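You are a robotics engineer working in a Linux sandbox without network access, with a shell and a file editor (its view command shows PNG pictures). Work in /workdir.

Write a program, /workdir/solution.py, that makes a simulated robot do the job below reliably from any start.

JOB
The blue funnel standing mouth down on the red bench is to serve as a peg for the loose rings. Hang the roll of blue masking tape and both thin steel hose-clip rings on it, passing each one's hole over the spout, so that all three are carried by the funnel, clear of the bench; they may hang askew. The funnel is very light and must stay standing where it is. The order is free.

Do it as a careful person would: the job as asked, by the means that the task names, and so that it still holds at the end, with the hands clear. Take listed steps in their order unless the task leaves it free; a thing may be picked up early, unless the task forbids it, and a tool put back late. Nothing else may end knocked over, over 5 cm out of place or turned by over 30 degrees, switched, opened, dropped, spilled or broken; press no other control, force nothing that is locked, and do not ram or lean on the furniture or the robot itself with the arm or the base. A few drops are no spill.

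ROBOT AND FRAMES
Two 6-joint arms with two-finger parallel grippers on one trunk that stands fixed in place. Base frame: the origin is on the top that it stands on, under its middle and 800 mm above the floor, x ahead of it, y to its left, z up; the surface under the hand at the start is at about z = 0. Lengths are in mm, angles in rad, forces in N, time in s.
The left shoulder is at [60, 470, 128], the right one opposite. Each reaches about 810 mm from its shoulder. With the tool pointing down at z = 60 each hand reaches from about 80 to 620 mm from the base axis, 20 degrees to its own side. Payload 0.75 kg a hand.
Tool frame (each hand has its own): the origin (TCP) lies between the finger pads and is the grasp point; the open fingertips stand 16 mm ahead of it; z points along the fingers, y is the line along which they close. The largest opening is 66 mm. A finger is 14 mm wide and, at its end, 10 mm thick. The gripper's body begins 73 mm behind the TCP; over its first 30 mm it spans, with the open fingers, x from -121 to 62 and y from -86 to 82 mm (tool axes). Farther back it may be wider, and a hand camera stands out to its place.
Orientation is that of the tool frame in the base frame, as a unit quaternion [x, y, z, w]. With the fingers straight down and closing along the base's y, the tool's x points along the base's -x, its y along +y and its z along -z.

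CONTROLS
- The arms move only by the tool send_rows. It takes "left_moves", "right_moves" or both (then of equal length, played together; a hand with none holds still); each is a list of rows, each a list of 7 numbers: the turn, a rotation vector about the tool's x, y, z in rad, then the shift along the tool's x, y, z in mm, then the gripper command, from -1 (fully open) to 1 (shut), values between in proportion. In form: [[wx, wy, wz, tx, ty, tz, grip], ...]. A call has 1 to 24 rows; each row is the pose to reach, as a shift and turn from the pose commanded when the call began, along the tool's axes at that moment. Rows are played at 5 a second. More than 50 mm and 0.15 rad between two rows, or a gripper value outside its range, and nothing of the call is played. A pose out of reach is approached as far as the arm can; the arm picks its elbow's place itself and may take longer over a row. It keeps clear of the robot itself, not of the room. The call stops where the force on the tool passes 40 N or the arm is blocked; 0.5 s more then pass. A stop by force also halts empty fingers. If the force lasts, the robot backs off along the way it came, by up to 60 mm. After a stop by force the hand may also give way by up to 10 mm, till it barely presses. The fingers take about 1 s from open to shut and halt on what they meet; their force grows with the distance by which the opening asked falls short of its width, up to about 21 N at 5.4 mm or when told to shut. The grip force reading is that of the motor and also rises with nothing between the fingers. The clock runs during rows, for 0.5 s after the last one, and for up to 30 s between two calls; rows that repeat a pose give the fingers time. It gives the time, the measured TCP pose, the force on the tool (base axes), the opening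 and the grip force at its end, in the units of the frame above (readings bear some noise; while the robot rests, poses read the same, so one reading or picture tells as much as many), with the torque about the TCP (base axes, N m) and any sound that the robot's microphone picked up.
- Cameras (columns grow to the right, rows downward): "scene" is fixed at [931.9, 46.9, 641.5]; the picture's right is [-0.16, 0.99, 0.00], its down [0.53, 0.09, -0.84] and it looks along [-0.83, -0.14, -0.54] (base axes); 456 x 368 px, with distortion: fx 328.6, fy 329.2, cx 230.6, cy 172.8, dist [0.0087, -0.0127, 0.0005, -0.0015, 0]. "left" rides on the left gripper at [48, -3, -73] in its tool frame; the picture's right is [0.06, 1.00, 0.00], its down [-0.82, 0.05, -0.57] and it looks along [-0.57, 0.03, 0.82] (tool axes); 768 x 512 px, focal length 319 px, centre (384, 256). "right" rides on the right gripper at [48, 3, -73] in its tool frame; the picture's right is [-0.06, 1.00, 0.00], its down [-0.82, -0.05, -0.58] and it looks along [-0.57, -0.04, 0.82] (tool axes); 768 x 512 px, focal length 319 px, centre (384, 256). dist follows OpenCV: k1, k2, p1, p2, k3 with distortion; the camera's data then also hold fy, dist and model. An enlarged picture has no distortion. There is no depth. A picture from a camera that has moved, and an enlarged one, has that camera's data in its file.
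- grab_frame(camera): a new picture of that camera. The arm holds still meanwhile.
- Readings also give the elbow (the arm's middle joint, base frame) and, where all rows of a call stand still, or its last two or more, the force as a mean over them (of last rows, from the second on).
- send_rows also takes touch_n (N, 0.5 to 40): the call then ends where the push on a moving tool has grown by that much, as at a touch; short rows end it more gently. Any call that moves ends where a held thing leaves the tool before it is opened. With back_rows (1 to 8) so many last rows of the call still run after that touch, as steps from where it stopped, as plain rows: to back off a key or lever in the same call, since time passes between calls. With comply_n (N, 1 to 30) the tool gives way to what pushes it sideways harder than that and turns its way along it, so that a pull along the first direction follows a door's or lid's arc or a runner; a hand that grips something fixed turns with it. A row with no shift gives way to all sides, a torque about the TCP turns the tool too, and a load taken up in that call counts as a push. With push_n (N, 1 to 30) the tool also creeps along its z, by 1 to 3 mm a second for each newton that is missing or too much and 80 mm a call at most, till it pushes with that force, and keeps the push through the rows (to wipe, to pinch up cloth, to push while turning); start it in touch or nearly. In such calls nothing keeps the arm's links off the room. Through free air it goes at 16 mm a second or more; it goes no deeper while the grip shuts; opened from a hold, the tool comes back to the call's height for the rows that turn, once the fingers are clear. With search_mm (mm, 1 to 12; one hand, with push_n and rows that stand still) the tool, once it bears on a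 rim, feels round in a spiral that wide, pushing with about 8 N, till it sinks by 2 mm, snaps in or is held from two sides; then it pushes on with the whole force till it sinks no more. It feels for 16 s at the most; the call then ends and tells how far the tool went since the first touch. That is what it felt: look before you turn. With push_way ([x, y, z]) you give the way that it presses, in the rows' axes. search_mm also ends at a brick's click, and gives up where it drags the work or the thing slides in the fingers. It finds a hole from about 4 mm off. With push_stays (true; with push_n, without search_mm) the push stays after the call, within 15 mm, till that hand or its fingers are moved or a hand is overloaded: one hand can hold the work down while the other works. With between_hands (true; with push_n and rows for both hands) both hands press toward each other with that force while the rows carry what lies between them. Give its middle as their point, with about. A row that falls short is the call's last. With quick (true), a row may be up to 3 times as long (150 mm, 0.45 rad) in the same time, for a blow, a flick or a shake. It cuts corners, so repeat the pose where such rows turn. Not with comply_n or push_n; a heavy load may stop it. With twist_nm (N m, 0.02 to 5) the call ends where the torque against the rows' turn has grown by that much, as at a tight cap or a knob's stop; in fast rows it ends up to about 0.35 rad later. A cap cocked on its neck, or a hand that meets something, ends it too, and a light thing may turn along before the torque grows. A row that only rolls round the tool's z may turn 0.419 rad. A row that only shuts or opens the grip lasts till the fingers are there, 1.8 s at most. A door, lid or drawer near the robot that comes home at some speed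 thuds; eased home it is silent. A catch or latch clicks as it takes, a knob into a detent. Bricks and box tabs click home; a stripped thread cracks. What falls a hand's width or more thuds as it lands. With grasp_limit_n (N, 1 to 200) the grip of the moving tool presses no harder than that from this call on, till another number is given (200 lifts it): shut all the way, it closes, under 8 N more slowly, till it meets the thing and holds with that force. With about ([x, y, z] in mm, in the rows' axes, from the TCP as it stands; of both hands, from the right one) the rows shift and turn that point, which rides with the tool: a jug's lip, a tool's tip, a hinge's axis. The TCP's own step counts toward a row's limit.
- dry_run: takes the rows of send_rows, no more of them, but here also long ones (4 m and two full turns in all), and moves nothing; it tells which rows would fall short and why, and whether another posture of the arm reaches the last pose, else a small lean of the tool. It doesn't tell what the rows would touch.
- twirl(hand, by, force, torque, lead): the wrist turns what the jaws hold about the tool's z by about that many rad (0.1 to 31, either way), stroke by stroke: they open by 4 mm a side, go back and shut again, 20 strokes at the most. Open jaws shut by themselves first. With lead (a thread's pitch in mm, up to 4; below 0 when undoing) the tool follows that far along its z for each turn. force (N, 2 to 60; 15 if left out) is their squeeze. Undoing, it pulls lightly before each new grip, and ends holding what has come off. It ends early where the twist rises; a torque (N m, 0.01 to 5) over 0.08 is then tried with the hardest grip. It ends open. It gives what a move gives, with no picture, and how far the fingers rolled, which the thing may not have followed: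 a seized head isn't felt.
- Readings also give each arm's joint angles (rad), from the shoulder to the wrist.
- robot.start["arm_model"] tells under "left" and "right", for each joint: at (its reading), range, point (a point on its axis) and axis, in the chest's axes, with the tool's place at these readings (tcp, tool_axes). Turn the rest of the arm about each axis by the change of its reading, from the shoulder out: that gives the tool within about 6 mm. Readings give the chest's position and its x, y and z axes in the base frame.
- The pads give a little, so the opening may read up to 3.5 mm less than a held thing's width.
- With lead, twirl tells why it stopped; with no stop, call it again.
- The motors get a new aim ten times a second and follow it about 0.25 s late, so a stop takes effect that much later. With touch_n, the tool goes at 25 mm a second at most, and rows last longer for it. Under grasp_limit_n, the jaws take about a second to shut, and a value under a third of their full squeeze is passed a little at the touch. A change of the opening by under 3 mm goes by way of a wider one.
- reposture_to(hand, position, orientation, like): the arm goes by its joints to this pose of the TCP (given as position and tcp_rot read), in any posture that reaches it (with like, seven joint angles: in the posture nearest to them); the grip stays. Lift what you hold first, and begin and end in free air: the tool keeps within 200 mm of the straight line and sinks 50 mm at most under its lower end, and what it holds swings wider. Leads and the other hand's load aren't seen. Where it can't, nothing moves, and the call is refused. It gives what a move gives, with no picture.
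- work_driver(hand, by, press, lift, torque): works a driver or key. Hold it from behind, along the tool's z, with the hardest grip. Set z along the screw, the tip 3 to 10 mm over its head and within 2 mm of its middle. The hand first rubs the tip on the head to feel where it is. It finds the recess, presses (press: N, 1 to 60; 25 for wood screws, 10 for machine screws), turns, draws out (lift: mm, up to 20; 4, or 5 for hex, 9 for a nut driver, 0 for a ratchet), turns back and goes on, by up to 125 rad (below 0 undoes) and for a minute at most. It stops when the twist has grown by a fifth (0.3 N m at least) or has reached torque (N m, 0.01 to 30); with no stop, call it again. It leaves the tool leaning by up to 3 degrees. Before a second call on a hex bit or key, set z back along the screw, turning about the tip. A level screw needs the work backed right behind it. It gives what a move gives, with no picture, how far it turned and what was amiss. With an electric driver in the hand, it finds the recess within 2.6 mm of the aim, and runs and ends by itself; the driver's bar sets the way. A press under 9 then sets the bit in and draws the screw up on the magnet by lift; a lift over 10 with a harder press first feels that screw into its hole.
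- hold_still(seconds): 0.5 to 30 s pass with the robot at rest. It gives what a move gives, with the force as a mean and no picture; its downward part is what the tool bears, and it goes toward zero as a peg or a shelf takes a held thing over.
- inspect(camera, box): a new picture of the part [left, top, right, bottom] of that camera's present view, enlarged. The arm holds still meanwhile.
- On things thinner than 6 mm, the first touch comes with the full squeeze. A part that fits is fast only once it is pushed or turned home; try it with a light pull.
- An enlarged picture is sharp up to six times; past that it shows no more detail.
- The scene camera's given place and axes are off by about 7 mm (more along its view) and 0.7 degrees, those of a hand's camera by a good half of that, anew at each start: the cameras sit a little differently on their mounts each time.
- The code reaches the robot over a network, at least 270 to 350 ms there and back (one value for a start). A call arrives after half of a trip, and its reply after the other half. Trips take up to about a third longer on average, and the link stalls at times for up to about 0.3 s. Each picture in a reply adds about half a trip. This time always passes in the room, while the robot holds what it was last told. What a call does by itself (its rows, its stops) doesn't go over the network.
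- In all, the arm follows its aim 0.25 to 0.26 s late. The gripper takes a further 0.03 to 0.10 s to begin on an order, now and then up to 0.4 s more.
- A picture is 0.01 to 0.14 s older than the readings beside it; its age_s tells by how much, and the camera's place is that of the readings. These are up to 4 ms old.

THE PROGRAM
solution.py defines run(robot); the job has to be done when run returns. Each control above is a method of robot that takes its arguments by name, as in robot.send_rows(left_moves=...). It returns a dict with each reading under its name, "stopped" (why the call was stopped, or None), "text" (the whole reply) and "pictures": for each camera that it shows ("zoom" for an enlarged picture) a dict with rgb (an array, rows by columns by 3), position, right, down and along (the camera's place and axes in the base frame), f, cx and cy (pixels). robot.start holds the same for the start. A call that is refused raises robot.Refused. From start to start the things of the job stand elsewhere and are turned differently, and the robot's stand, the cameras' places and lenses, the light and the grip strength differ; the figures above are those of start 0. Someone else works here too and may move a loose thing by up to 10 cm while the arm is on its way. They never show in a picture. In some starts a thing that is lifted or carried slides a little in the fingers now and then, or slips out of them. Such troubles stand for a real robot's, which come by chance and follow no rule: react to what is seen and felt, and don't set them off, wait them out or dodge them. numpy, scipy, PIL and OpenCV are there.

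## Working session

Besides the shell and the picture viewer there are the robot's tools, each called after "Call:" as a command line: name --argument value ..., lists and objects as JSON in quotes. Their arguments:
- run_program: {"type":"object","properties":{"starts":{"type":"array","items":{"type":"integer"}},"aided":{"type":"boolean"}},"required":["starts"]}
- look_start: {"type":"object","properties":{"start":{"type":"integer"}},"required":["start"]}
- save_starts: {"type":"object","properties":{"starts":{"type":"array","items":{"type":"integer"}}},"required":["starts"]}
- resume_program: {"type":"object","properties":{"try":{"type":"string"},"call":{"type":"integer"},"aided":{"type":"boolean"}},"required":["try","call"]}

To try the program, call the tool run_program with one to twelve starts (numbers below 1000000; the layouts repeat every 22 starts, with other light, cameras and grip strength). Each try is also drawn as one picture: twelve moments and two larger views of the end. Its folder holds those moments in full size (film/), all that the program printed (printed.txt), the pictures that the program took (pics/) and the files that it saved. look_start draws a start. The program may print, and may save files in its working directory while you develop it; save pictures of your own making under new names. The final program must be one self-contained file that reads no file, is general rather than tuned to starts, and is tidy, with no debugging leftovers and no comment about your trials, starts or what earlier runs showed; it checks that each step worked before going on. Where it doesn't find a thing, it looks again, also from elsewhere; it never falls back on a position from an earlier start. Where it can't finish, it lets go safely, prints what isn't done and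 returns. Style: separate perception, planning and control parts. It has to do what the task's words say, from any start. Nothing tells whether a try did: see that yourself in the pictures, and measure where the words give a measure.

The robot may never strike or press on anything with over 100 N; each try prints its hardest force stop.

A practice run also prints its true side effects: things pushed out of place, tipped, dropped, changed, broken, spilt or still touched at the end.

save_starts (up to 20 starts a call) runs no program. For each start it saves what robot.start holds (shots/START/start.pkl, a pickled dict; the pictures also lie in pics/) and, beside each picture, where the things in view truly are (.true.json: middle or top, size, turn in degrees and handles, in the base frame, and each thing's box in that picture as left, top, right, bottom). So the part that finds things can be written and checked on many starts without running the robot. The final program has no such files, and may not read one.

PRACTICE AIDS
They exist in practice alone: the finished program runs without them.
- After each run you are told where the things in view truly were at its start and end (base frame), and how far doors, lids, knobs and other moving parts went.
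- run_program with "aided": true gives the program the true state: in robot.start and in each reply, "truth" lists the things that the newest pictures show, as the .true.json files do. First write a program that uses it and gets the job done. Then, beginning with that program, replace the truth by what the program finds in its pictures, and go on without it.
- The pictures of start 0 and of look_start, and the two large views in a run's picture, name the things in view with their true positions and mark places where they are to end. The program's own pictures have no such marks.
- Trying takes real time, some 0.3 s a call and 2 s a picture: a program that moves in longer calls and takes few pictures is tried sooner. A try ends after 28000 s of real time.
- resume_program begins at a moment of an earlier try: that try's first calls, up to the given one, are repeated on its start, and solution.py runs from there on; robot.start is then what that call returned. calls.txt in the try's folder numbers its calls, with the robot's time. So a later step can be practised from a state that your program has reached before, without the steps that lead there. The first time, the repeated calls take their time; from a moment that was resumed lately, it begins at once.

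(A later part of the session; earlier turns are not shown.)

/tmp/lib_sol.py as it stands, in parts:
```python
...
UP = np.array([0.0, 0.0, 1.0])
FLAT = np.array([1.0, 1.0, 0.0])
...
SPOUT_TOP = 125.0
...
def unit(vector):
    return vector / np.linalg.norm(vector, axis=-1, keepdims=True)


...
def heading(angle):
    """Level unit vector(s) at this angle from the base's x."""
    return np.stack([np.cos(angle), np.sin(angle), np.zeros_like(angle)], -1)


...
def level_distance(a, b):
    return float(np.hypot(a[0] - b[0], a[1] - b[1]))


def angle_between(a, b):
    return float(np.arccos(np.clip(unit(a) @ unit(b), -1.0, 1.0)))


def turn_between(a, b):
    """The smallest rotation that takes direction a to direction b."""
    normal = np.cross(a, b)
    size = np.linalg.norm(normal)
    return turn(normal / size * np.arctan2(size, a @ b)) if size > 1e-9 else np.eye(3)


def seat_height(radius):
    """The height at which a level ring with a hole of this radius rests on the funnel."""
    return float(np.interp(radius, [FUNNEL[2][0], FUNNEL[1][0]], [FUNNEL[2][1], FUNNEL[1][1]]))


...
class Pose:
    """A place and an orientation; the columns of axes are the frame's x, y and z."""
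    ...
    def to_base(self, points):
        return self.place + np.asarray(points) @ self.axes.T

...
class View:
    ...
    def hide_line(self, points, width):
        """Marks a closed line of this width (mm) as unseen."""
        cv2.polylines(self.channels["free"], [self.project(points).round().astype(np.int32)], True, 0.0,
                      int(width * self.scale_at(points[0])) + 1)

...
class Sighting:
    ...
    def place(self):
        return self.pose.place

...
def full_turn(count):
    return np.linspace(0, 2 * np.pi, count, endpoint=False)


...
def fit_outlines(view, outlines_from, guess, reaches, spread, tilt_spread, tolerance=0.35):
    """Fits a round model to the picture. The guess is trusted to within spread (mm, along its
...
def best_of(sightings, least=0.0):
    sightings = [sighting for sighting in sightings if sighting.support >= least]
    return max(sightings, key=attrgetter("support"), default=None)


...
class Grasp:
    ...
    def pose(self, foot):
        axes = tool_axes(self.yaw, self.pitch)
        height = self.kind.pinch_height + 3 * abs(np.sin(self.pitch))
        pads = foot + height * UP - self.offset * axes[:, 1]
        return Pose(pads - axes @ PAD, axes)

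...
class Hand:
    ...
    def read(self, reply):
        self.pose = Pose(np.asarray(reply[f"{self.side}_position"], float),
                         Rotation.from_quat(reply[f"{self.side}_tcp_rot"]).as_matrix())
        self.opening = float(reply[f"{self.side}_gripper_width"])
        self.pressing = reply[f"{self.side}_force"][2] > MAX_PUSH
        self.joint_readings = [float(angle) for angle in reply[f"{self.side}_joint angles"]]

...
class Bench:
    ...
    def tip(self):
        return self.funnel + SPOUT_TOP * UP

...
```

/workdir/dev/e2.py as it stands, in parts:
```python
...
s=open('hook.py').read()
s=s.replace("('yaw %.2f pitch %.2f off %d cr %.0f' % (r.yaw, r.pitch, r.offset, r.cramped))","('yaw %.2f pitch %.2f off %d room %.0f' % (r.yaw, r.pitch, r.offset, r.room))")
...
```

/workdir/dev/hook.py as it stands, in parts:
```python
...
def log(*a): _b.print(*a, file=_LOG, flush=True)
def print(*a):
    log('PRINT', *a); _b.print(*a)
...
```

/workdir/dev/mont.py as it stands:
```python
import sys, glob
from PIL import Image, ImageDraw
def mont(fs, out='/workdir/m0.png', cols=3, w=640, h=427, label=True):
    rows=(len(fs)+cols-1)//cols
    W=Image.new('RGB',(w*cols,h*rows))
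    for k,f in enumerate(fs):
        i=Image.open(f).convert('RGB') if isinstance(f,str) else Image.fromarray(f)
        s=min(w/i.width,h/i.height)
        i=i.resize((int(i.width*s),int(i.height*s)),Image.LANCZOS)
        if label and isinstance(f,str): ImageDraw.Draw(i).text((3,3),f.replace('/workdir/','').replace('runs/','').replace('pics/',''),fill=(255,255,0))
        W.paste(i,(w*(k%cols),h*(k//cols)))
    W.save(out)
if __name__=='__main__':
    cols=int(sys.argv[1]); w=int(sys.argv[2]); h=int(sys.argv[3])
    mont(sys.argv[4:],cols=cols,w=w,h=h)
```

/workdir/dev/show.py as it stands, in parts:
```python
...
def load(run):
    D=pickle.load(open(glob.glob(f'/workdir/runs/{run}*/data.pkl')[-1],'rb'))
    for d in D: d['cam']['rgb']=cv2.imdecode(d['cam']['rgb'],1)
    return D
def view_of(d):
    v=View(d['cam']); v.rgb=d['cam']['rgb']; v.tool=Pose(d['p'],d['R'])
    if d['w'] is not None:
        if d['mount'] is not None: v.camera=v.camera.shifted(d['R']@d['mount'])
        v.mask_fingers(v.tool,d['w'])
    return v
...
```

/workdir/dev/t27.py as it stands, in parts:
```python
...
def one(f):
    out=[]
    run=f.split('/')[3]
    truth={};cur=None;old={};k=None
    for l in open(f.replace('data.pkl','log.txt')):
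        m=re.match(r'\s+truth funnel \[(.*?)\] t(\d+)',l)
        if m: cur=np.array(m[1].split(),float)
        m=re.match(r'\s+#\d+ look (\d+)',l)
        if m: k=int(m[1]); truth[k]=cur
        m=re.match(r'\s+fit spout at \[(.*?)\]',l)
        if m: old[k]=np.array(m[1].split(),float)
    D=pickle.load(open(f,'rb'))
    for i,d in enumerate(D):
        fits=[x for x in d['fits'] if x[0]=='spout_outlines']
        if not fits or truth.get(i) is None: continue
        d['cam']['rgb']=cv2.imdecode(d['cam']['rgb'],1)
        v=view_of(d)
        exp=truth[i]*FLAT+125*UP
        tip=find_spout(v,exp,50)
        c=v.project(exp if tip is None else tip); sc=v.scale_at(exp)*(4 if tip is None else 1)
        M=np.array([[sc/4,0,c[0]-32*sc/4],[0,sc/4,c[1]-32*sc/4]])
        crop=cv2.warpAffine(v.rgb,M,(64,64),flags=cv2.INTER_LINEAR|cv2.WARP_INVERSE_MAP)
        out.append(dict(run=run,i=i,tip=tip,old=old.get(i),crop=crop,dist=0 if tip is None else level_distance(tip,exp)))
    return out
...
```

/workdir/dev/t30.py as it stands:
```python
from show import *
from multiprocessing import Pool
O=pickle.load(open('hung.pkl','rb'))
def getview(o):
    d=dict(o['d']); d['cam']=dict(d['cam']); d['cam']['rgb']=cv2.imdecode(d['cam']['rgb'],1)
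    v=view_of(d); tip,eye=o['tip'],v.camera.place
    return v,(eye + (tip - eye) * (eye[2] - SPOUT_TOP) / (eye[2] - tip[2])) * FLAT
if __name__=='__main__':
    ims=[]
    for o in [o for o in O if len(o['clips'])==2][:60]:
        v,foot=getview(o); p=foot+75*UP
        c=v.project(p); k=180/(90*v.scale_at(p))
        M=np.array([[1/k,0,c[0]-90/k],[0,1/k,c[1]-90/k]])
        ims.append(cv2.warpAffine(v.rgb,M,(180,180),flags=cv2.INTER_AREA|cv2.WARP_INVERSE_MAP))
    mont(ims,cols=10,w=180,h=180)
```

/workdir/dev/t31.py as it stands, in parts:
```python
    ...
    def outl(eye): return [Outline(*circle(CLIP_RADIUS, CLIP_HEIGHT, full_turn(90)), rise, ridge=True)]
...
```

```bash
cd /workdir; cat dev/ev.py; cat dev/hook.py; cat dev/x_byfunnel.py; cat runs/032_start58/printed.txt | cut -c1-200 | head -40
```

```text
import sys,glob,re
# ev.py run [before] [k-th PRINT ...]
L=open(glob.glob(f'/workdir/runs/{sys.argv[1]}*/log.txt')[-1]).read().split('\n')
n=int(sys.argv[2]) if len(sys.argv)>2 else 12
M=[]
for l in L:
    if l.startswith('     err') and M:
        for j in range(len(M)-1,-1,-1):
            if ' rows ' in M[j]: M[j]+=' e'+l.split('err')[1].split(']')[0]+']'; break
    else: M.append(l)
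M=[re.sub(r'\s+',' ',re.sub(r' d=\[[^\]]*\]| t=[\d.]+','',l)).replace('[ ','[').replace(' ]',']')[:175] for l in M]
P=[i for i,l in enumerate(M) if l.startswith('PRINT') and 'Done' not in l]
if len(sys.argv)>3 and sys.argv[3].startswith('#'):
    i=[i for i,l in enumerate(M) if l.strip().startswith(sys.argv[3]+' ')][0]; print('\n'.join(M[i:i+n]))
else:
  for k,i in enumerate(P):
    if len(sys.argv)>3 and str(k) not in sys.argv[3:]: continue
    print('-----',k); print('\n'.join(M[max(0,i-n):i+3]))


# ---------------- development hook (not part of the final program) ----------------
import pickle as _pickle, builtins as _b, traceback as _tb, time as _time
np.set_printoptions(precision=1, suppress=True, linewidth=220)
_LOG = open('log.txt', 'a')
_S = dict(n=0, t=0.0, truth={}, data=[], hand=None)
def log(*a): _b.print(*a, file=_LOG, flush=True)
def print(*a):
    log('PRINT', *a); _b.print(*a)
def _truth(r):
    for n in ('funnel', 'masking tape', 'hose clip'):
        ts = [t for t in (r.get('truth') or []) if t['name'] == n]
        if ts:
            s = ' '.join('%s t%.0f' % (np.array(t['centre'], float), t.get('tilt', 0)) for t in ts)
            v = np.array([[*t['centre'], t.get('tilt', 0)] for t in ts], float); o = _S['truth'].get(n)
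            if o is None or o.shape != v.shape or np.abs(o - v).max() > 1.5: log('      truth', n, s); _S['truth'][n] = v
class _Robot:
    def __init__(s, robot): s._r = robot; s.start = robot.start; s.Refused = robot.Refused; s.n = 0; _truth(robot.start)
    def __getattr__(s, name):
        f = getattr(s._r, name)
        def call(**kw):
            s.n += 1
            r = f(**kw)
            if name == 'send_rows':
                side = 'left' if 'left_moves' in kw else 'right'
                rows = kw[side + '_moves']
                log('  #%d rows %s n=%d d=%s t=%.1f p=%s w=%.1f F=%s %s' % (s.n, side[0], len(rows), np.array(rows[-1][3:6]), r['time'], np.array(r[side + '_position']), r[side + '_gripper_width'], np.array(r[side + '_force']).round(), r['stopped'] or ''))
                if r['stopped'] or 'sound' in r['text'].lower() or 'short' in r['text']: log('    TEXT', [l[:260] for l in r['text'].split('\n') if not l.startswith(('left_', 'right_', 'chest', 'time', 'left joints', 'right joints', 'stops so', 'stopped'))])
            elif name == 'reposture_to': log('  #%d reposture' % s.n, np.array(kw['position']), np.array(r[kw['hand'] + '_position']), r['stopped'])
            elif name == 'dry_run':
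                if 'fall short' in r['text']: log('  #%d dry' % s.n, r['text'][:130].replace('\n', ' '))
            _truth(r); _S['time'] = r.get('time', _S.get('time'))
            for k, c in (r.get('pictures') or {}).items(): _S['last'] = c
            return r
        return call
_look = Hand.look
def _look2(self, *a, **k):
    v = _look(self, *a, **k)
    v.index = len(_S['data']); _S['hand'] = self
    _S['data'].append(dict(cam=_S['last'], p=self.pose.place, R=self.pose.axes, w=self.opening, mount=self.mount_error, fits=[], call=self.robot.n))
    log('  #%d look %d %s' % (self.robot.n, v.index, 'zoom' if a else ''))
    return v
Hand.look = _look2
def _rel(p):
    return _S['hand'].pose.to_local(p) if _S['hand'] else p
_fit = fit_outlines
def fit_outlines(view, fn, *a, **k):
    s = _fit(view, fn, *a, **k)
    if hasattr(view, 'index'): _S['data'][view.index]['fits'].append((fn.__name__, s.pose.place, s.pose.axes, s.support))
    return s
_fc = fit_circles
def fit_circles(view, circles, *a, **k):
    s = _fc(view, circles, *a, **k)
    if hasattr(view, 'index'): _S['data'][view.index]['fits'].append(('tape_circ' if circles[0][0] > 40 else 'clip_circ', s.pose.place, s.pose.axes, s.support))
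    return s
def _say(tag, s):
    log('     fit %s s=%.2f at %s tilt %s | in tool %s %s' % (tag, s.support, s.place, np.degrees(s.axis[:2]), _rel(s.place), np.degrees((s.axis @ _S['hand'].pose.axes)[:2])))
def _finder(tag, f):
    def g(*a, **k):
        r = f(*a, **k)
        if isinstance(r, np.ndarray): log('     fit spout at', r, '| in tool', _rel(r))
        else:
            for s in (r if isinstance(r, list) else [r] if r else []): _say(tag, s)
        return r
    return g
for _k in (TAPE, CLIP): object.__setattr__(_k, 'find', _finder(_k.name[-4:], _k.find))
find_funnel, find_held, find_spout = _finder('funnel', find_funnel), _finder('held', find_held), _finder('spout', find_spout)
def _wrap(name):
    f = getattr(Job, name)
    def g(self, *a, **k):
        t = _time.process_time()
        log('>', name, *[getattr(x, 'name', None) or getattr(x, 'side', '') for x in a])
        r = f(self, *a, **k)
        log('<', name, ('yaw %.2f pitch %.2f off %d room %.0f' % (r.yaw, r.pitch, r.offset, r.room)) if isinstance(r, Grasp) else r if isinstance(r, int) else '', 'cpu %.1f' % (_time.process_time() - t))
        return r
    setattr(Job, name, g)
for _n in ('survey', 'choose_grasp', 'pick', 'carry_to_spout', 'close_in', 'let_go', 'put_down', 'inspect_funnel', 'hemmed_in', 'look_with_funnel'):
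    if hasattr(Job, _n): _wrap(_n)
_follow = Hand.follow
def _follow2(self, path):
    r = _follow(self, path)
    log('     err', self.pose.place - path[-1].place, np.degrees(rotvec_of(self.pose.axes @ path[-1].axes.T)))
    return r
Hand.follow = _follow2
_cc = Grasp.can_close
def _cc2(self, tool, ring):
    off = self.aim(tool, ring).place - tool.place
    log('     can_close off %.1f %.1f %.1f' % (off @ heading(self.yaw), off @ tool.axes[:, 1], off[2]))
    return _cc(self, tool, ring)
Grasp.can_close = _cc2
_run = run
def run(robot):
    try: _run(_Robot(robot))
    except BaseException:
        log(_tb.format_exc()); raise
    finally:
        for d in _S['data']:
            d['cam'] = dict(d['cam']); d['cam']['rgb'] = cv2.imencode('.png', d['cam']['rgb'])[1]
        log('END t', _S.get('time'), 'mount', _S['hand'] and _S['hand'].mount_error)
        _pickle.dump(_S['data'], open('data.pkl', 'wb'))

def _exp(robot):
    global clear_spots
    job = Job(robot); bench = job.bench
    f = [t for t in robot.start['truth'] if t['name'] == 'funnel'][0]['centre']
    angle = np.radians({221: 60, 223: 140, 253: 270, 196: 0, 228: 200}.get(int(round(f[0])), 90))
    log('EXP angle', np.degrees(angle))
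    job.use(job.hand); job.search(lambda: len(bench.loose[CLIP]) >= 1)
    old = clear_spots
    def attempt():
        global clear_spots
        job.search(lambda: bench.loose[CLIP])
        job.pick(CLIP, min(bench.loose[CLIP], key=lambda r: level_distance(r.place, job.hands[0].shoulder)))
        clear_spots = lambda *a: [bench.funnel + 82 * heading(angle)]
        job.put_down()
        clear_spots = old
        return False
    job.repeat(attempt, 4)
    clear_spots = old
    log('EXP placed')
    for kind in (TAPE, CLIP):
        job.repeat(partial(job.hang_next, kind), 4 * kind.wanted)
    job.park()
    print(bench.hung.values())
_run = _exp
Trying again: the hose clip is not seen on the funnel.
Trying again: the hose clip is not where it was.
Trying again: the hose clip is not where it was.
Trying again: the hose clip is not where it was.
Trying again: the hose clip is not where it was.
Trying again: the hose clip is not where it was.
Trying again: the hose clip is not where it was.
dict_values([1, 1])
```

```bash
cd /workdir; python3 dev/ev.py 032_start58 30 0 1 2 | cut -c1-170
```

```text
----- 0
 #146 look 53 zoom
 fit held s=0.32 at [240.2 96.8 147.4] tilt [-3.2 -11.6] | in tool [4.9 -0.3 15.9] [1.4 -0.6]
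 fit spout at [231.1 72.6 124.4] | in tool [34.5 1.2 33.6]
 #147 rows r n=7 p=[231.9 74.6 188.7] w=39.0 F=[12. 32. 9.] e [0.3 -0.6 8.]
 truth hose clip [226. 75. 177.] t15 [237. 84. 66.] t23
 #148 rows r n=8 p=[230.8 74.2 155.1] w=39.0 F=[9. 30. 5.] e [-0.8 -1. -0.6]
 truth hose clip [225. 75. 143.] t15 [237. 84. 66.] t23
< close_in cpu 1.8
 #149 rows r n=6 p=[236.1 72.2 124.5] w=39.0 F=[-1. -1. 4.] e [4.5 -3. -3.5]
 truth hose clip [230. 72. 113.] t14 [237. 84. 66.] t23
 #150 rows r n=2 p=[233.3 72.9 124.4] w=39.0 F=[-6. -19. -5.] e [1.7 -2.3 -3.6]
 truth hose clip [227. 73. 113.] t14 [237. 84. 66.] t23
 #151 rows r n=2 p=[231.7 76.8 128.4] w=39.0 F=[4. 12. 0.] e [0.1 1.6 0.4]
 truth hose clip [226. 77. 116.] t15 [237. 84. 66.] t23
 #152 look 54 zoom
 fit held s=0.32 at [231.4 75.7 111.7] tilt [-3.6 -12.5] | in tool [4.7 -0.3 16.1] [1.4 -0.6]
 fit spout at [231.8 73.5 123.8] | in tool [4.1 -1.4 3.8]
 #153 rows r n=7 p=[230.3 74.7 98.5] w=39.0 F=[0. 3. 5.] e [-1.9 -1.3 -2.1]
 truth hose clip [224. 75. 87.] t14 [237. 84. 66.] t23
> let_go
 #154 rows r n=3 p=[230.3 74.6 98.2] w=65.8 F=[0. 0. -0.] 
 truth hose clip [221. 74. 74.] t35 [237. 84. 66.] t23
 #155 rows r n=10 p=[225.4 62. 162.2] w=65.8 F=[3. 7. -4.] e [-1. 0.7 -6.4]
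 #156 rows r n=4 p=[224.8 60.5 197.7] w=65.8 F=[-9. -27. -12.] e [-0.6 -1.5 -2.3]
< let_go cpu 0.0
> inspect_funnel hose clip
 #157 rows r n=5 p=[219.5 31.5 201.2] w=65.8 F=[6. 21. 5.] e [1. -1.3 -5.3]
 #158 look 55 zoom
 fit spout at [230.7 73.6 121.5] | in tool [-19.1 3.6 88.6]
< inspect_funnel False cpu 3.6
PRINT Trying again: the hose clip is not seen on the funnel.
> let_go
 #159 rows r n=2 p=[219.6 30.9 201.7] w=65.8 F=[6. 17. 4.] e [-0.1 -0.5 0.6]
----- 1
> inspect_funnel hose clip
 #157 rows r n=5 p=[219.5 31.5 201.2] w=65.8 F=[6. 21. 5.] e [1. -1.3 -5.3]
 #158 look 55 zoom
 fit spout at [230.7 73.6 121.5] | in tool [-19.1 3.6 88.6]
< inspect_funnel False cpu 3.6
PRINT Trying again: the hose clip is not seen on the funnel.
> let_go
 #159 rows r n=2 p=[219.6 30.9 201.7] w=65.8 F=[6. 17. 4.] e [-0.1 -0.5 0.6]
 #160 rows r n=2 p=[219.5 30.8 201.9] w=65.8 F=[5. 17. 3.] e [-0.1 -0.1 0.2]
< let_go cpu 0.0
> pick hose clip 
 #161 rows r n=21 p=[324.3 -386. 304.8] w=65.8 F=[12. 5. 8.] e [-2.9 1.3 4.8]
> look_with_funnel hose clip 
 #162 rows l n=16 p=[317.4 74.5 201.5] w=65.7 F=[-11. 15. -7.] e [-1.2 -2.4 1.5]
 #163 look 56 
 fit spout at [220. 66.7 114.] | in tool [64.5 29.9 110.5]
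 #164 look 57 zoom
 #165 rows l n=24 p=[303.3 69.4 198.] w=65.7 F=[4. -8. 6.] 
 #166 rows l n=15 p=[299.2 64.7 196.2] w=65.7 F=[2. -5. -2.] e [1.2 0.5 -3.8]
 #167 look 58 
 fit spout at [215.7 68.5 115.5] | in tool [-82.7 -57.8 58.4]
 #168 look 59 zoom
 fit clip s=0.44 at [390.6 81.9 20.9] tilt [11.5 -2.1] | in tool [20.9 49.5 190.7] [24. 8.9]
< look_with_funnel cpu 3.6
> choose_grasp hose clip 
< choose_grasp yaw -0.07 pitch 0.42 off 0 room 16 cpu 0.3
 #170 rows l n=23 p=[360.7 74. 198.1] w=65.7 F=[10. -19. 6.] 
 #171 rows l n=14 p=[375.9 81.2 119.5] w=65.7 F=[1. -3. 7.] e [-1.2 1.9 -0.2]
 #172 look 60 
 #173 look 61 zoom
PRINT Trying again: the hose clip is not where it was.
> let_go
 #174 rows l n=8 p=[356.2 81.8 163.6] w=65.7 F=[1. 1. -8.] e [0.8 -0.8 -1.9]
----- 2
 #170 rows l n=23 p=[360.7 74. 198.1] w=65.7 F=[10. -19. 6.] 
 #171 rows l n=14 p=[375.9 81.2 119.5] w=65.7 F=[1. -3. 7.] e [-1.2 1.9 -0.2]
 #172 look 60 
 #173 look 61 zoom
PRINT Trying again: the hose clip is not where it was.
> let_go
 #174 rows l n=8 p=[356.2 81.8 163.6] w=65.7 F=[1. 1. -8.] e [0.8 -0.8 -1.9]
 #175 rows l n=4 p=[355.7 81.8 204.1] w=65.7 F=[0. 1. -9.] e [-0.5 0. 4.1]
< let_go cpu 0.0
 #176 look 62 
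 fit clip s=0.46 at [395.8 79.5 7.9] tilt [6.5 -0.7] | in tool [44.5 -1.6 196.] [-29.3 0.4]
 #177 look 63 zoom
 fit clip s=0.42 at [388.2 80.7 22.4] tilt [9.4 -1.] | in tool [45.9 0.4 181.1] [-31.8 0.1]
> pick hose clip 
> look_with_funnel hose clip 
 #178 rows l n=14 p=[323.9 79.1 201.9] w=65.7 F=[-14. 14. -8.] e [-0.2 0.7 1.9]
 #179 look 64 
 #180 rows l n=24 p=[310.2 72. 196.7] w=65.7 F=[4. -6. 8.] 
 #181 rows l n=15 p=[305.2 65. 194.6] w=65.7 F=[2. -5. 6.] e [1.5 -0.4 -5.4]
 #182 look 65 
 fit spout at [211. 67.4 107.7] | in tool [-92.7 -64.8 61.9]
 #183 look 66 zoom
 fit clip s=0.44 at [393. 81.2 16.1] tilt [10.9 -1.3] | in tool [16.1 48.8 191.9] [24.2 7.8]
< look_with_funnel cpu 2.6
> choose_grasp hose clip 
< choose_grasp yaw 0.08 pitch 0.42 off 0 room 16 cpu 0.3
 #185 rows l n=23 p=[360.5 70.7 196.7] w=65.7 F=[6. -13. 2.] 
 #186 rows l n=15 p=[377.7 72.7 121.7] w=65.7 F=[1. -3. 6.] e [-0.8 -0.8 2.]
 #187 look 67 
 #188 look 68 zoom
PRINT Trying again: the hose clip is not where it was.
> let_go
 #189 rows l n=8 p=[359.3 71.4 163.3] w=65.7 F=[0. 0. -8.] e [1.4 0.2 -2.4]
```

```bash
cd /workdir; cat dev/show.py | head -40; python3 dev/show.py 032_start58 55,59,60,63 2
```

```text
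import sys
from common import *
def load(run):
    D=pickle.load(open(glob.glob(f'/workdir/runs/{run}*/data.pkl')[-1],'rb'))
    for d in D: d['cam']['rgb']=cv2.imdecode(d['cam']['rgb'],1)
    return D
def view_of(d):
    v=View(d['cam']); v.rgb=d['cam']['rgb']; v.tool=Pose(d['p'],d['R'])
    if d['w'] is not None:
        if d['mount'] is not None: v.camera=v.camera.shifted(d['R']@d['mount'])
        v.mask_fingers(v.tool,d['w'])
    return v
def tape_circ(eye): return [Outline(*circle(*c,full_turn(50)),{}) for c in TAPE_CIRCLES]
def clip_circ(eye): return [Outline(*circle(*c,full_turn(40)),{}) for c in CLIP_CIRCLES[:2]]
def drawn(d,i,least=0.15):
    v=view_of(d); im=v.rgb.copy(); y=20
    best={}
    for n,p,R,s in d['fits']:
        k=(n,tuple(np.round(p[:2]/60)))
        if s>least and s>best.get(k,(0,))[0]: best[k]=(s,n,p,R)
    for s,n,p,R in best.values():
        if n in globals(): drawfit(im,v,Sighting(Pose(p,R),s),globals()[n])
        cv2.putText(im,'%s %.2f'%(n[:5],s),(70,y),0,0.7,(255,255,0),2); y+=24
    cv2.putText(im,str(i),(5,28),0,1,(0,255,0),2)
    return im
if __name__=='__main__':
    D=load(sys.argv[1]); idx=[]
    for a in sys.argv[2].split(','):
        a=a.split('-'); idx+=list(range(int(a[0]),min(int(a[-1])+1,len(D))))
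    cols=int(sys.argv[3]) if len(sys.argv)>3 else 4
    w=min(768,1800//cols)
    mont([drawn(D[i],i,2 if len(sys.argv)>4 else 0.15) for i in idx],cols=cols,w=w,h=w*2//3)
```

View /workdir/m0.png

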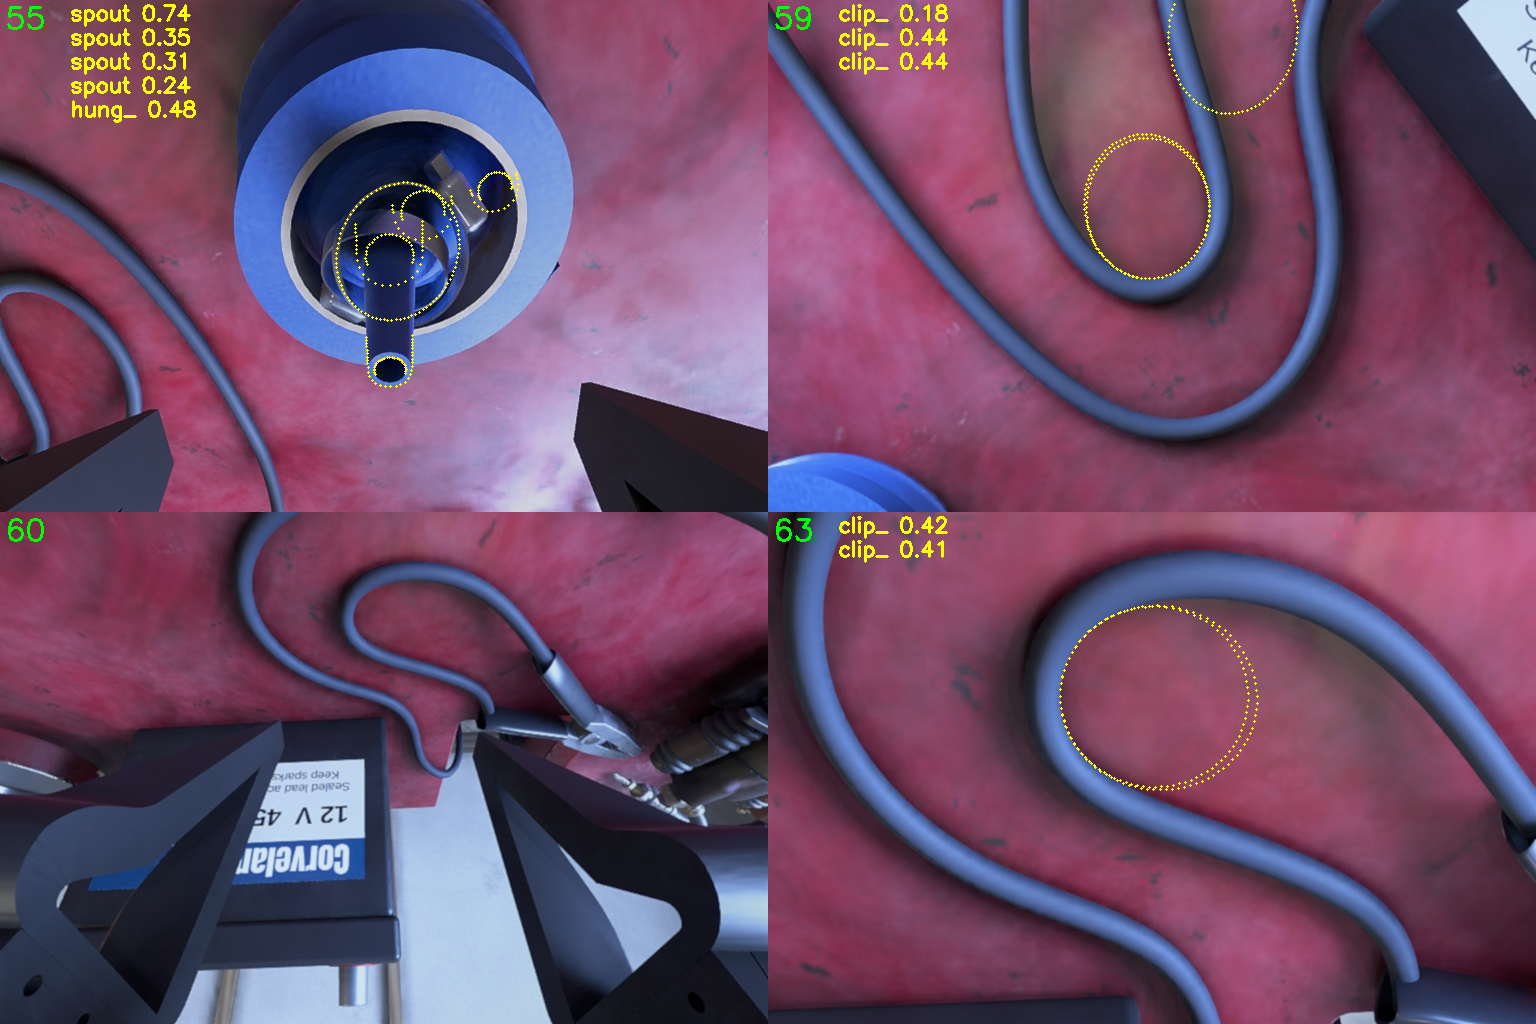

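```bash
cd /workdir; cat > dev/t33.py <<'E'
import glob,re,numpy as np,collections
T=[];F=[]
for f in sorted(glob.glob('/workdir/runs/0[23]*/log.txt')):
    L=open(f).read().split('\n'); truth=[]
    for l in L:
        if 'truth hose clip' in l:
            truth+=[np.array(m.split(),float) for m in re.findall(r'\[([^\]]*)\]',l)]
    if not truth: continue
    truth=np.array(truth); zoom=False; idx=None
    for l in L:
        m=re.match(r'\s+#\d+ look (\d+) ?(zoom)?',l)
        if m: idx=int(m[1]); zoom=bool(m[2])
        m=re.match(r'\s+fit clip s=([\d.]+) at \[([^\]]*)\] tilt \[([^\]]*)\] \| in tool \[([^\]]*)\]',l)
        if m:
            p=np.array(m[2].split(),float); d=np.hypot(*(truth[truth[:,2]<25][:,:2]-p[:2]).T).min()
            (T if d<35 else F).append((float(m[1]),zoom,f.split('/')[-2],idx,p,np.array(m[4].split(),float)))
b=np.arange(0.3,1.01,0.05)
for z in (False,True):
    print('zoom',z)
    print(' true ',np.histogram([t[0] for t in T if t[1]==z],b)[0])
    print(' false',np.histogram([t[0] for t in F if t[1]==z],b)[0])
print([(t[0],t[2],t[3],t[4].round().tolist()) for t in F if t[0]>0.42 and t[1]][:40])
print('true low zoom far',[(t[0],t[2],t[3],int(t[5][2])) for t in T if t[0]<0.6 and t[1] and t[5][2]>100][:60])
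E
python3 dev/t33.py
```

```text
zoom False
 true  [ 5 10 11 26 27 12 12  9 37 22 40 94 34 19]
 false [129  88  81  46  34   3   0   0   0   1   8   4   5   0]
zoom True
 true  [  3   4   7   4  83  16  15  10  17  36  23 114 311  61]
 false [21 10 38  3  2  0  0  0  0  0  0  0  0  0]
[(0.53, '020_start3', 156, [105.0, 288.0, 20.0]), (0.44, '022_start10', 79, [687.0, 171.0, -24.0]), (0.44, '022_start10', 148, [241.0, 329.0, -12.0]), (0.46, '030_start56', 144, [216.0, 152.0, 17.0]), (0.43, '030_start58', 25, [390.0, 70.0, 19.0]), (0.44, '030_start63', 62, [195.0, 86.0, 9.0]), (0.43, '031_start58', 24, [385.0, 66.0, 27.0]), (0.46, '032_start44', 76, [376.0, 35.0, 28.0]), (0.43, '032_start44', 89, [393.0, 78.0, 23.0]), (0.43, '032_start44', 97, [406.0, 78.0, -2.0]), (0.44, '032_start44', 109, [406.0, 79.0, -4.0]), (0.43, '032_start44', 110, [409.0, 78.0, -3.0]), (0.43, '032_start44', 112, [408.0, 84.0, -4.0]), (0.44, '032_start44', 113, [408.0, 84.0, -6.0]), (0.44, '032_start44', 114, [408.0, 84.0, -6.0]), (0.52, '032_start50', 44, [244.0, 172.0, -9.0]), (0.43, '032_start58', 30, [386.0, 68.0, 24.0]), (0.44, '032_start58', 59, [391.0, 82.0, 21.0]), (0.44, '032_start58', 66, [393.0, 81.0, 16.0]), (0.43, '032_start58', 91, [379.0, 64.0, 30.0]), (0.44, '032_start58', 94, [388.0, 82.0, 26.0]), (0.43, '032_start58', 119, [385.0, 69.0, 22.0]), (0.44, '032_start58', 121, [394.0, 80.0, 25.0]), (0.47, '032_start58', 147, [389.0, 81.0, 26.0])]
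true low zoom far [(0.52, '020_start2', 1, 298), (0.52, '020_start21', 2, 257), (0.53, '020_start21', 3, 196), (0.56, '020_start21', 25, 120), (0.51, '020_start21', 26, 126), (0.52, '020_start21', 31, 201), (0.56, '020_start21', 44, 117), (0.56, '020_start21', 45, 125), (0.53, '020_start21', 50, 199), (0.51, '020_start21', 52, 118), (0.52, '020_start21', 53, 127), (0.52, '020_start21', 58, 200), (0.57, '020_start21', 60, 117), (0.54, '020_start21', 61, 124), (0.51, '020_start21', 66, 202), (0.51, '020_start21', 68, 118), (0.54, '020_start21', 69, 126), (0.51, '020_start21', 74, 201), (0.51, '020_start21', 76, 118), (0.52, '020_start21', 77, 127), (0.51, '020_start21', 82, 201), (0.53, '020_start21', 84, 116), (0.53, '020_start21', 85, 124), (0.51, '020_start21', 90, 200), (0.54, '020_start21', 92, 116), (0.58, '020_start21', 93, 126), (0.58, '020_start21', 98, 199), (0.51, '020_start21', 100, 119), (0.52, '020_start21', 101, 126), (0.52, '020_start21', 106, 201), (0.53, '020_start21', 108, 116), (0.56, '020_start21', 110, 220), (0.52, '020_start21', 112, 118), (0.54, '020_start21', 114, 219), (0.52, '020_start21', 116, 116), (0.54, '020_start3', 1, 330), (0.53, '020_start3', 144, 234), (0.57, '020_start3', 147, 133), (0.58, '020_start3', 148, 124), (0.43, '020_start3', 150, 228), (0.42, '020_start3', 153, 131), (0.39, '020_start3', 158, 124), (0.48, '020_start3', 160, 199), (0.46, '020_start3', 162, 137), (0.5, '022_start2', 1, 298), (0.54, '022_start21', 2, 258), (0.52, '022_start21', 3, 195), (0.54, '022_start21', 36, 252), (0.53, '022_start21', 38, 252), (0.56, '022_start21', 40, 253), (0.52, '022_start21', 42, 253), (0.56, '022_start21', 44, 253), (0.53, '022_start21', 46, 253), (0.53, '022_start21', 48, 253), (0.53, '022_start21', 50, 253), (0.52, '022_start21', 52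, 253), (0.54, '022_start21', 54, 253), (0.54, '022_start21', 56, 253), (0.54, '022_start21', 58, 253), (0.54, '022_start3', 1, 330)]
```

```bash
cd /workdir; cat dev/t29.py | head -40; cat dev/t31.py; for f in runs/03[12]*/log.txt; do echo -n "$(dirname $f | cut -d/ -f2): "; awk '/> inspect_funnel/{n=0;on=1} on&&/ look /{n++} /< inspect_funnel/{printf "%s:%d ",$3,n; on=0}' $f; echo; done
```

```text
from show import *
import re
B={(b['run'],b['i']):b['tip'] for b in pickle.load(open('spouts2.pkl','rb'))}
out=[]
for f in sorted(glob.glob('/workdir/runs/0[123][0-9]_*/data.pkl')):
    run=f.split('/')[3]
    if run<'017': continue
    st='';fun=None;clips=[];want={};tape=None
    for l in open(f.replace('data.pkl','log.txt')):
        if l.startswith('> '): st=l.split()[1]
        if l.startswith('< ') or l.startswith('PRINT'): st=''
        m=re.match(r'\s+truth (funnel|hose clip|masking tape) (.*)',l)
        if m:
            v=[(np.array(a.split(),float),int(t)) for a,t in re.findall(r'\[(.*?)\] t(\d+)',m[2])]
            if m[1]=='funnel': fun=v[0][0]
            elif m[1]=='hose clip': clips=v
            else: tape=v[0][0]
        m=re.match(r'\s+#\d+ look (\d+) zoom',l)
        if m and st=='inspect_funnel' and fun is not None: want[int(m[1])]=([(c,t) for c,t in clips if c[2]>50 and level_distance(c,fun)<35],tape[2]>30)
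    D=pickle.load(open(f,'rb'))
    for i,(cl,tp) in want.items():
        tip=B.get((run,i))
        if tip is None: continue
        out.append(dict(run=run,i=i,d=D[i],tip=tip,clips=cl,tape=tp))
pickle.dump(out,open('hung.pkl','wb'))
from collections import Counter
print(Counter((len(o['clips']),o['tape']) for o in out)); print(sorted(t for o in out for c,t in o['clips']))
from t30 import *
def supports(view, foot, leans, off, hide, rise, maxoff):
    hole=20.; heights=seat_height(20)+9*np.arange(2)
    def outl(eye): return [Outline(*circle(CLIP_RADIUS, CLIP_HEIGHT, full_turn(90)), rise, ridge=True)]
    guesses = [Pose(foot + height * UP + off * hole * lean, turn_between(UP, unit(UP + lean))) for height, lean in product(heights, leans)]
    reaches = np.array([0.2, 0.1, 0.05, 0.04]) * hole
    out=[]
    for count in range(2):
        fits = (fit_outlines(view, outl, guess, reaches, 8, 0.2) for guess in guesses)
        ring = best_of((fit for fit in fits if level_distance(fit.place, foot) < maxoff * hole and abs(fit.place[2] - np.mean(heights)) < 22))
        if ring is None: out.append(0); continue
        out.append(ring.support)
        view.hide_line(ring.pose.to_base(outl(0)[-1].points), hide)
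    return out
L0=[np.zeros(3), *(0.25 * heading(full_turn(6)))]
L1=[*(0.2 * heading(full_turn(5))),*(0.55 * heading(full_turn(10)))]
V={'old':(L0,0.7,0.6,{'pale':0.12},0.7),'wide':(L1,0.7,0.6,{'pale':0.12},0.8),'wide.08':(L1,0.7,0.6,{'pale':0.08},0.8)}
def one(o):
    return {k:supports(*getview(o),*a) for k,a in V.items()}
def report(R,keys):
    for k in keys:
        print(k)
        for n in range(3):
            S=np.array([r[k] for r,o in zip(R,O) if len(o['clips'])==n and all(t<60 or t>120 for c,t in o['clips'])])
            print('  ',n,'s1',np.percentile(S[:,0],[0,5,20,50,80,95,100]),'s2',np.percentile(S[:,1],[0,5,20,50,80,95,100]))
if __name__=='__main__':
    R=Pool(2).map(one,O); report(R,V)
031_start44: 1:1 1:1 2:1 
031_start45: 1:1 1:1 2:1 
031_start49: 1:1 1:1 2:1 
031_start50: 1:1 1:1 2:1 
031_start53: 1:1 1:1 2:1 
031_start56: 1:1 1:1 2:1 
031_start57: 1:1 1:1 2:1 
031_start58: 1:1 1:1 2:1 
031_start61: 1:1 1:1 2:1 
032_start44: True:1 True:1 
032_start45: True:1 True:1 True:1 
032_start49: True:1 True:1 True:1 
032_start50: True:1 True:1 True:1 
032_start58: True:1 True:1 False:1 
```

```bash
cd /workdir; cat runs/032_start44/printed.txt | cut -c1-120; grep -n "truth hose\|EXP\|PRINT\|truth funnel\|truth mask" runs/032_start44/log.txt | cut -c1-130 | awk 'NR<=400' | tail -75
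```

```text
Trying again: the hose clip is not where it was.
Trying again: there is no way to take the hose clip.
Trying again: the hose clip is not where it was.
Trying again: the hose clip is not where it was.
Trying again: the hose clip is not where it was.
Trying again: the hose clip is not where it was.
Trying again: the fingers do not get round the hose clip.
dict_values([1, 1])
1:      truth funnel [221. 102.  63.] t0
2:      truth masking tape [270. 250.  13.] t0
3:      truth hose clip [139. -53.   6.] t0 [ 66. 296.   6.] t0
4:EXP angle 59.99999999999999
71:      truth hose clip [139. -53.   6.] t0 [ 69. 297.   6.] t0
73:      truth hose clip [139. -53.   6.] t0 [ 69. 290.  39.] t1
80:      truth hose clip [139. -53.   6.] t0 [263. 192. 188.] t46
82:      truth hose clip [139. -53.   6.] t0 [300. 195. 129.] t48
85:      truth hose clip [139. -53.   6.] t0 [266. 173.  58.] t48
88:      truth hose clip [139. -53.   6.] t0 [253. 162.  33.] t49
92:      truth hose clip [139. -53.   6.] t0 [258. 152.  18.] t55
99:EXP placed
138:      truth masking tape [271. 247.  13.] t0
140:      truth masking tape [272. 250.  46.] t0
147:      truth masking tape [196. 122. 191.] t10
155:      truth masking tape [209. 108. 186.] t10
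158:      truth masking tape [211. 109. 162.] t10
164:      truth masking tape [214. 108. 176.] t9
167:      truth masking tape [216. 109. 151.] t10
171:      truth masking tape [215. 108. 105.] t10
174:      truth masking tape [213. 108. 104.] t10
182:      truth masking tape [218. 110.  53.] t10
186:      truth funnel [225. 102.  63.] t0
187:      truth masking tape [220. 108.  46.] t7
188:      truth hose clip [139. -53.   6.] t0 [259. 152.  18.] t57
237:PRINT Trying again: the hose clip is not where it was.
275:      truth hose clip [136. -47.  35.] t1 [259. 153.  18.] t57
281:      truth hose clip [136. -48.  37.] t1 [259. 153.  18.] t57
283:      truth hose clip [242.  77. 181.] t5 [259. 153.  18.] t57
288:      truth hose clip [257.  87. 184.] t4 [259. 153.  18.] t57
296:      truth hose clip [239.  80. 173.] t5 [259. 153.  18.] t57
299:      truth hose clip [238.  79. 146.] t5 [259. 153.  18.] t57
305:      truth hose clip [220. 112. 160.] t5 [259. 153.  18.] t57
308:      truth hose clip [222. 113. 139.] t5 [259. 153.  18.] t57
312:      truth hose clip [221. 114. 114.] t5 [259. 153.  18.] t57
318:      truth hose clip [221. 114.  79.] t5 [259. 153.  18.] t57
322:      truth hose clip [216. 118.  66.] t18 [259. 153.  18.] t57
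458:PRINT Trying again: there is no way to take the hose clip.
473:PRINT Trying again: the hose clip is not where it was.
491:PRINT Trying again: the hose clip is not where it was.
527:PRINT Trying again: the hose clip is not where it was.
550:PRINT Trying again: the hose clip is not where it was.
604:PRINT Trying again: the fingers do not get round the hose clip.
614:PRINT dict_values([1, 1])
```

```bash
cd /workdir; for d in runs/02[4-9]* runs/03[01]*; do echo "$(basename $d): $(grep -h 'PRINT' $d/log.txt | grep -v Done | sed 's/PRINT Trying again: //; s/the hose clip/clip/; s/the roll of tape/tape/' | cut -c1-50 | sort | uniq -c | awk '{$1=$1; printf "%s | ", $0}' | cut -c1-220)"; done
```

```text
024_start11: 1 PRINT Not done: hose clip, 1 of 2 seen hanging on | 1 stopped in row 13 (left hand): the held thing left | 1 stopped in row 9 (left hand): the held thing left | 11 there is no way to take clip. | 
024_start21: 1 clip is not where it was. | 
024_start3: 1 PRINT Not done: hose clip, 1 of 2 seen hanging on | 1 clip is not where it was. | 
025_start21: 
026_start11: 
027_start11: 
028_start11: 
029_start11: 1 tape is not where it was. | 
029_start25: 1 tape is not in the fingers. | 
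029_start32: 1 clip is held only by its edge. | 
029_start43: 1 clip is held only by its edge. | 
030_start48: 
030_start51: 1 clip is not seen on the funnel. | 
030_start56: 1 PRINT Not done: hose clip, 1 of 2 seen hanging on | 2 the funnel is not seen standing. | 
030_start58: 1 clip is not where it was. | 1 something is in the right hand's way. | 
030_start59: 1 clip is not where it was. | 1 the spout is not seen. | 
030_start60: 
030_start62: 
030_start63: 1 clip is not where it was. | 1 stopped in row 1 (right hand): the held thing left | 1 stopped in row 8 (left hand): the held thing left | 
030_start64: 1 stopped in row 7 (left hand): the held thing left | 1 tape is not where it was. | 
031_start44: 
031_start45: 1 clip is held only by its edge. | 
031_start49: 
031_start50: 
031_start53: 1 PRINT While letting go: stopped in row 1 (left han | 1 clip is not where it was. | 1 stopped in row 1 (left hand): the force on the too | 1 stopped in row 5 (left hand): the held thing left | 1 stopped in row 9 (left h
031_start56: 
031_start57: 1 PRINT While letting go: stopped in row 1 (left han | 1 clip is held only by its edge. | 1 clip is not where it was. | 1 stopped in row 9 (left hand): the held thing left | 1 there is no way to take clip. | 
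031_start58: 
031_start61: 1 PRINT While letting go: stopped in row 11 (left ha | 1 clip is held only by its edge. | 1 stopped in row 7 (left hand): the held thing left | 1 tape is not in the fingers. | 
```

```bash
cd /workdir/dev; cat common.py | head -20; cat > t34.py <<'E'
from show import *
import re
from multiprocessing import Pool
def collect(pat):
    out=[]
    for f in sorted(glob.glob(f'/workdir/runs/{pat}_*/data.pkl')):
        run=f.split('/')[3]; st='';fun=None;clips=[];want={};last=None
        for l in open(f.replace('data.pkl','log.txt')):
            if l.startswith('> '): st=l.split()[1]
            if l.startswith('< ') or l.startswith('PRINT'): st=''
            m=re.match(r'\s+truth (funnel|hose clip) (.*)',l)
            if m:
                v=[(np.array(a.split(),float),int(t)) for a,t in re.findall(r'\[(.*?)\] t(\d+)',m[2])]
                if m[1]=='funnel': fun=v[0][0]
                else: clips=v
            m=re.match(r'\s+#\d+ look (\d+) ?(zoom)?',l)
            if m: last=int(m[1]) if m[2] and st=='inspect_funnel' else None
            m=re.match(r'\s+fit spout at \[(.*?)\]',l)
            if m and last is not None and fun is not None:
                want[last]=(np.array(m[1].split(),float),[(c,t) for c,t in clips if c[2]>50 and level_distance(c,fun)<35])
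        D=pickle.load(open(f,'rb'))
        out+=[dict(run=run,i=i,d=D[i],tip=tip,clips=cl) for i,(tip,cl) in want.items()]
    return out
def getview(o):
    d=dict(o['d']); d['cam']=dict(d['cam']); d['cam']['rgb']=cv2.imdecode(d['cam']['rgb'],1)
    v=view_of(d); eye=v.camera.place; tip=o['tip']
    return v,(eye+(tip-eye)*(eye[2]-SPOUT_TOP)/(eye[2]-tip[2]))*FLAT
def supports(o):
    view,foot=getview(o); hole=20.; heights=seat_height(20)+9*np.arange(2); outl=hung_clip_outlines
    leans = [*(0.2 * heading(full_turn(5))), *(0.55 * heading(full_turn(8)))]
    guesses = [Pose(foot + height * UP + 0.7 * hole * lean, turn_between(UP, unit(UP + lean))) for height, lean in product(heights, leans)]
    reaches = np.array([0.2, 0.1, 0.05, 0.04]) * hole; out=[]
    for count in range(2):
        fits = (fit_outlines(view, outl, guess, reaches, 8, 0.2) for guess in guesses)
        ring = best_of((fit for fit in fits if level_distance(fit.place, foot) < 0.8 * hole and abs(fit.place[2] - np.mean(heights)) < 22))
        if ring is None: out.append(0); continue
        out.append(round(ring.support,2)); view.hide_line(ring.pose.to_base(outl(0)[-1].points), 0.6)
    return out, np.degrees(angle_between(view.camera.place-foot-70*UP,UP))
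if __name__=='__main__':
    O=collect(sys.argv[1]); R=Pool(2).map(supports,O)
    for n in range(3):
        print(n,[(s[0],s[1],int(a)) for (s,a),o in zip(R,O) if len(o['clips'])==n])
E
cat parts/*.py > /tmp/lib_sol.py; time python3 t34.py '03[12]'
```

```text
import sys, pickle, glob, json, time
sys.path.insert(0,'/workdir/dev')
from mont import mont
for f in sorted(glob.glob('/workdir/dev/parts/[1-3]*.py')): exec(compile(open(f).read(),f,'exec'))
np.set_printoptions(precision=2, suppress=True, linewidth=200)
def truepos(d):
    t=d['truth']; f=t['funnel'][0]; y=np.radians(f['yaw'])
    F=np.array(f['centre'])*[1,1,0]-10*np.array([np.cos(y),np.sin(y),0])
    T=np.array(t['masking tape'][0]['centre'])*[1,1,0]
    Cs=[np.array(c['centre'])*[1,1,0]+3.5*np.array([-np.sin(np.radians(c['yaw'])),np.cos(np.radians(c['yaw'])),0]) for c in t['hose clip']]
    return F,T,Cs
def loadD(f):
    D=pickle.load(open(f,'rb'))
    DD=[d for d in D if d['tag']=='survey']
    sh=mount_error([View(d['cam']) for d in DD],Pose(DD[0]['p'],DD[0]['R']),DD[0]['w'])
    for d in D: d['mount']=sh
    return D
def mkview(d):
    v=View(d['cam']); v.rgb=d['cam']['rgb']
    if not d['tag'].startswith('scene'):
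0 [(0.11, 0.0, 1), (0.0, 0.0, 2), (0.0, 0.0, 8), (0.0, 0.0, 10), (0.0, 0.0, 4), (0.0, 0.0, 2), (0.0, 0.0, 5), (0.0, 0.0, 12), (0.0, 0.0, 4), (0.0, 0.0, 4), (0.0, 0.0, 2), (0.0, 0.0, 8), (0.09, 0.0, 10), (0.0, 0.0, 11)]
1 [(0.86, 0.16, 2), (0.7, 0.09, 2), (0.61, 0.12, 2), (0.86, 0.2, 10), (0.69, 0.0, 3), (0.78, 0.16, 2), (0.69, 0.0, 2), (0.66, 0.17, 30), (0.64, 0.12, 3), (0.76, 0.11, 2), (0.67, 0.0, 2), (0.87, 0.19, 2), (0.72, 0.14, 10), (0.42, 0.11, 31)]
2 [(0.84, 0.71, 1), (0.63, 0.59, 3), (0.64, 0.51, 29), (0.76, 0.66, 10), (0.79, 0.49, 3), (0.8, 0.66, 2), (0.66, 0.5, 2), (0.59, 0.54, 11), (0.59, 0.53, 3), (0.54, 0.33, 3), (0.68, 0.54, 30), (0.5, 0.41, 28), (0.46, 0.28, 30)]
real	0m33.805s
user	1m0.056s
sys	0m0.762s
```

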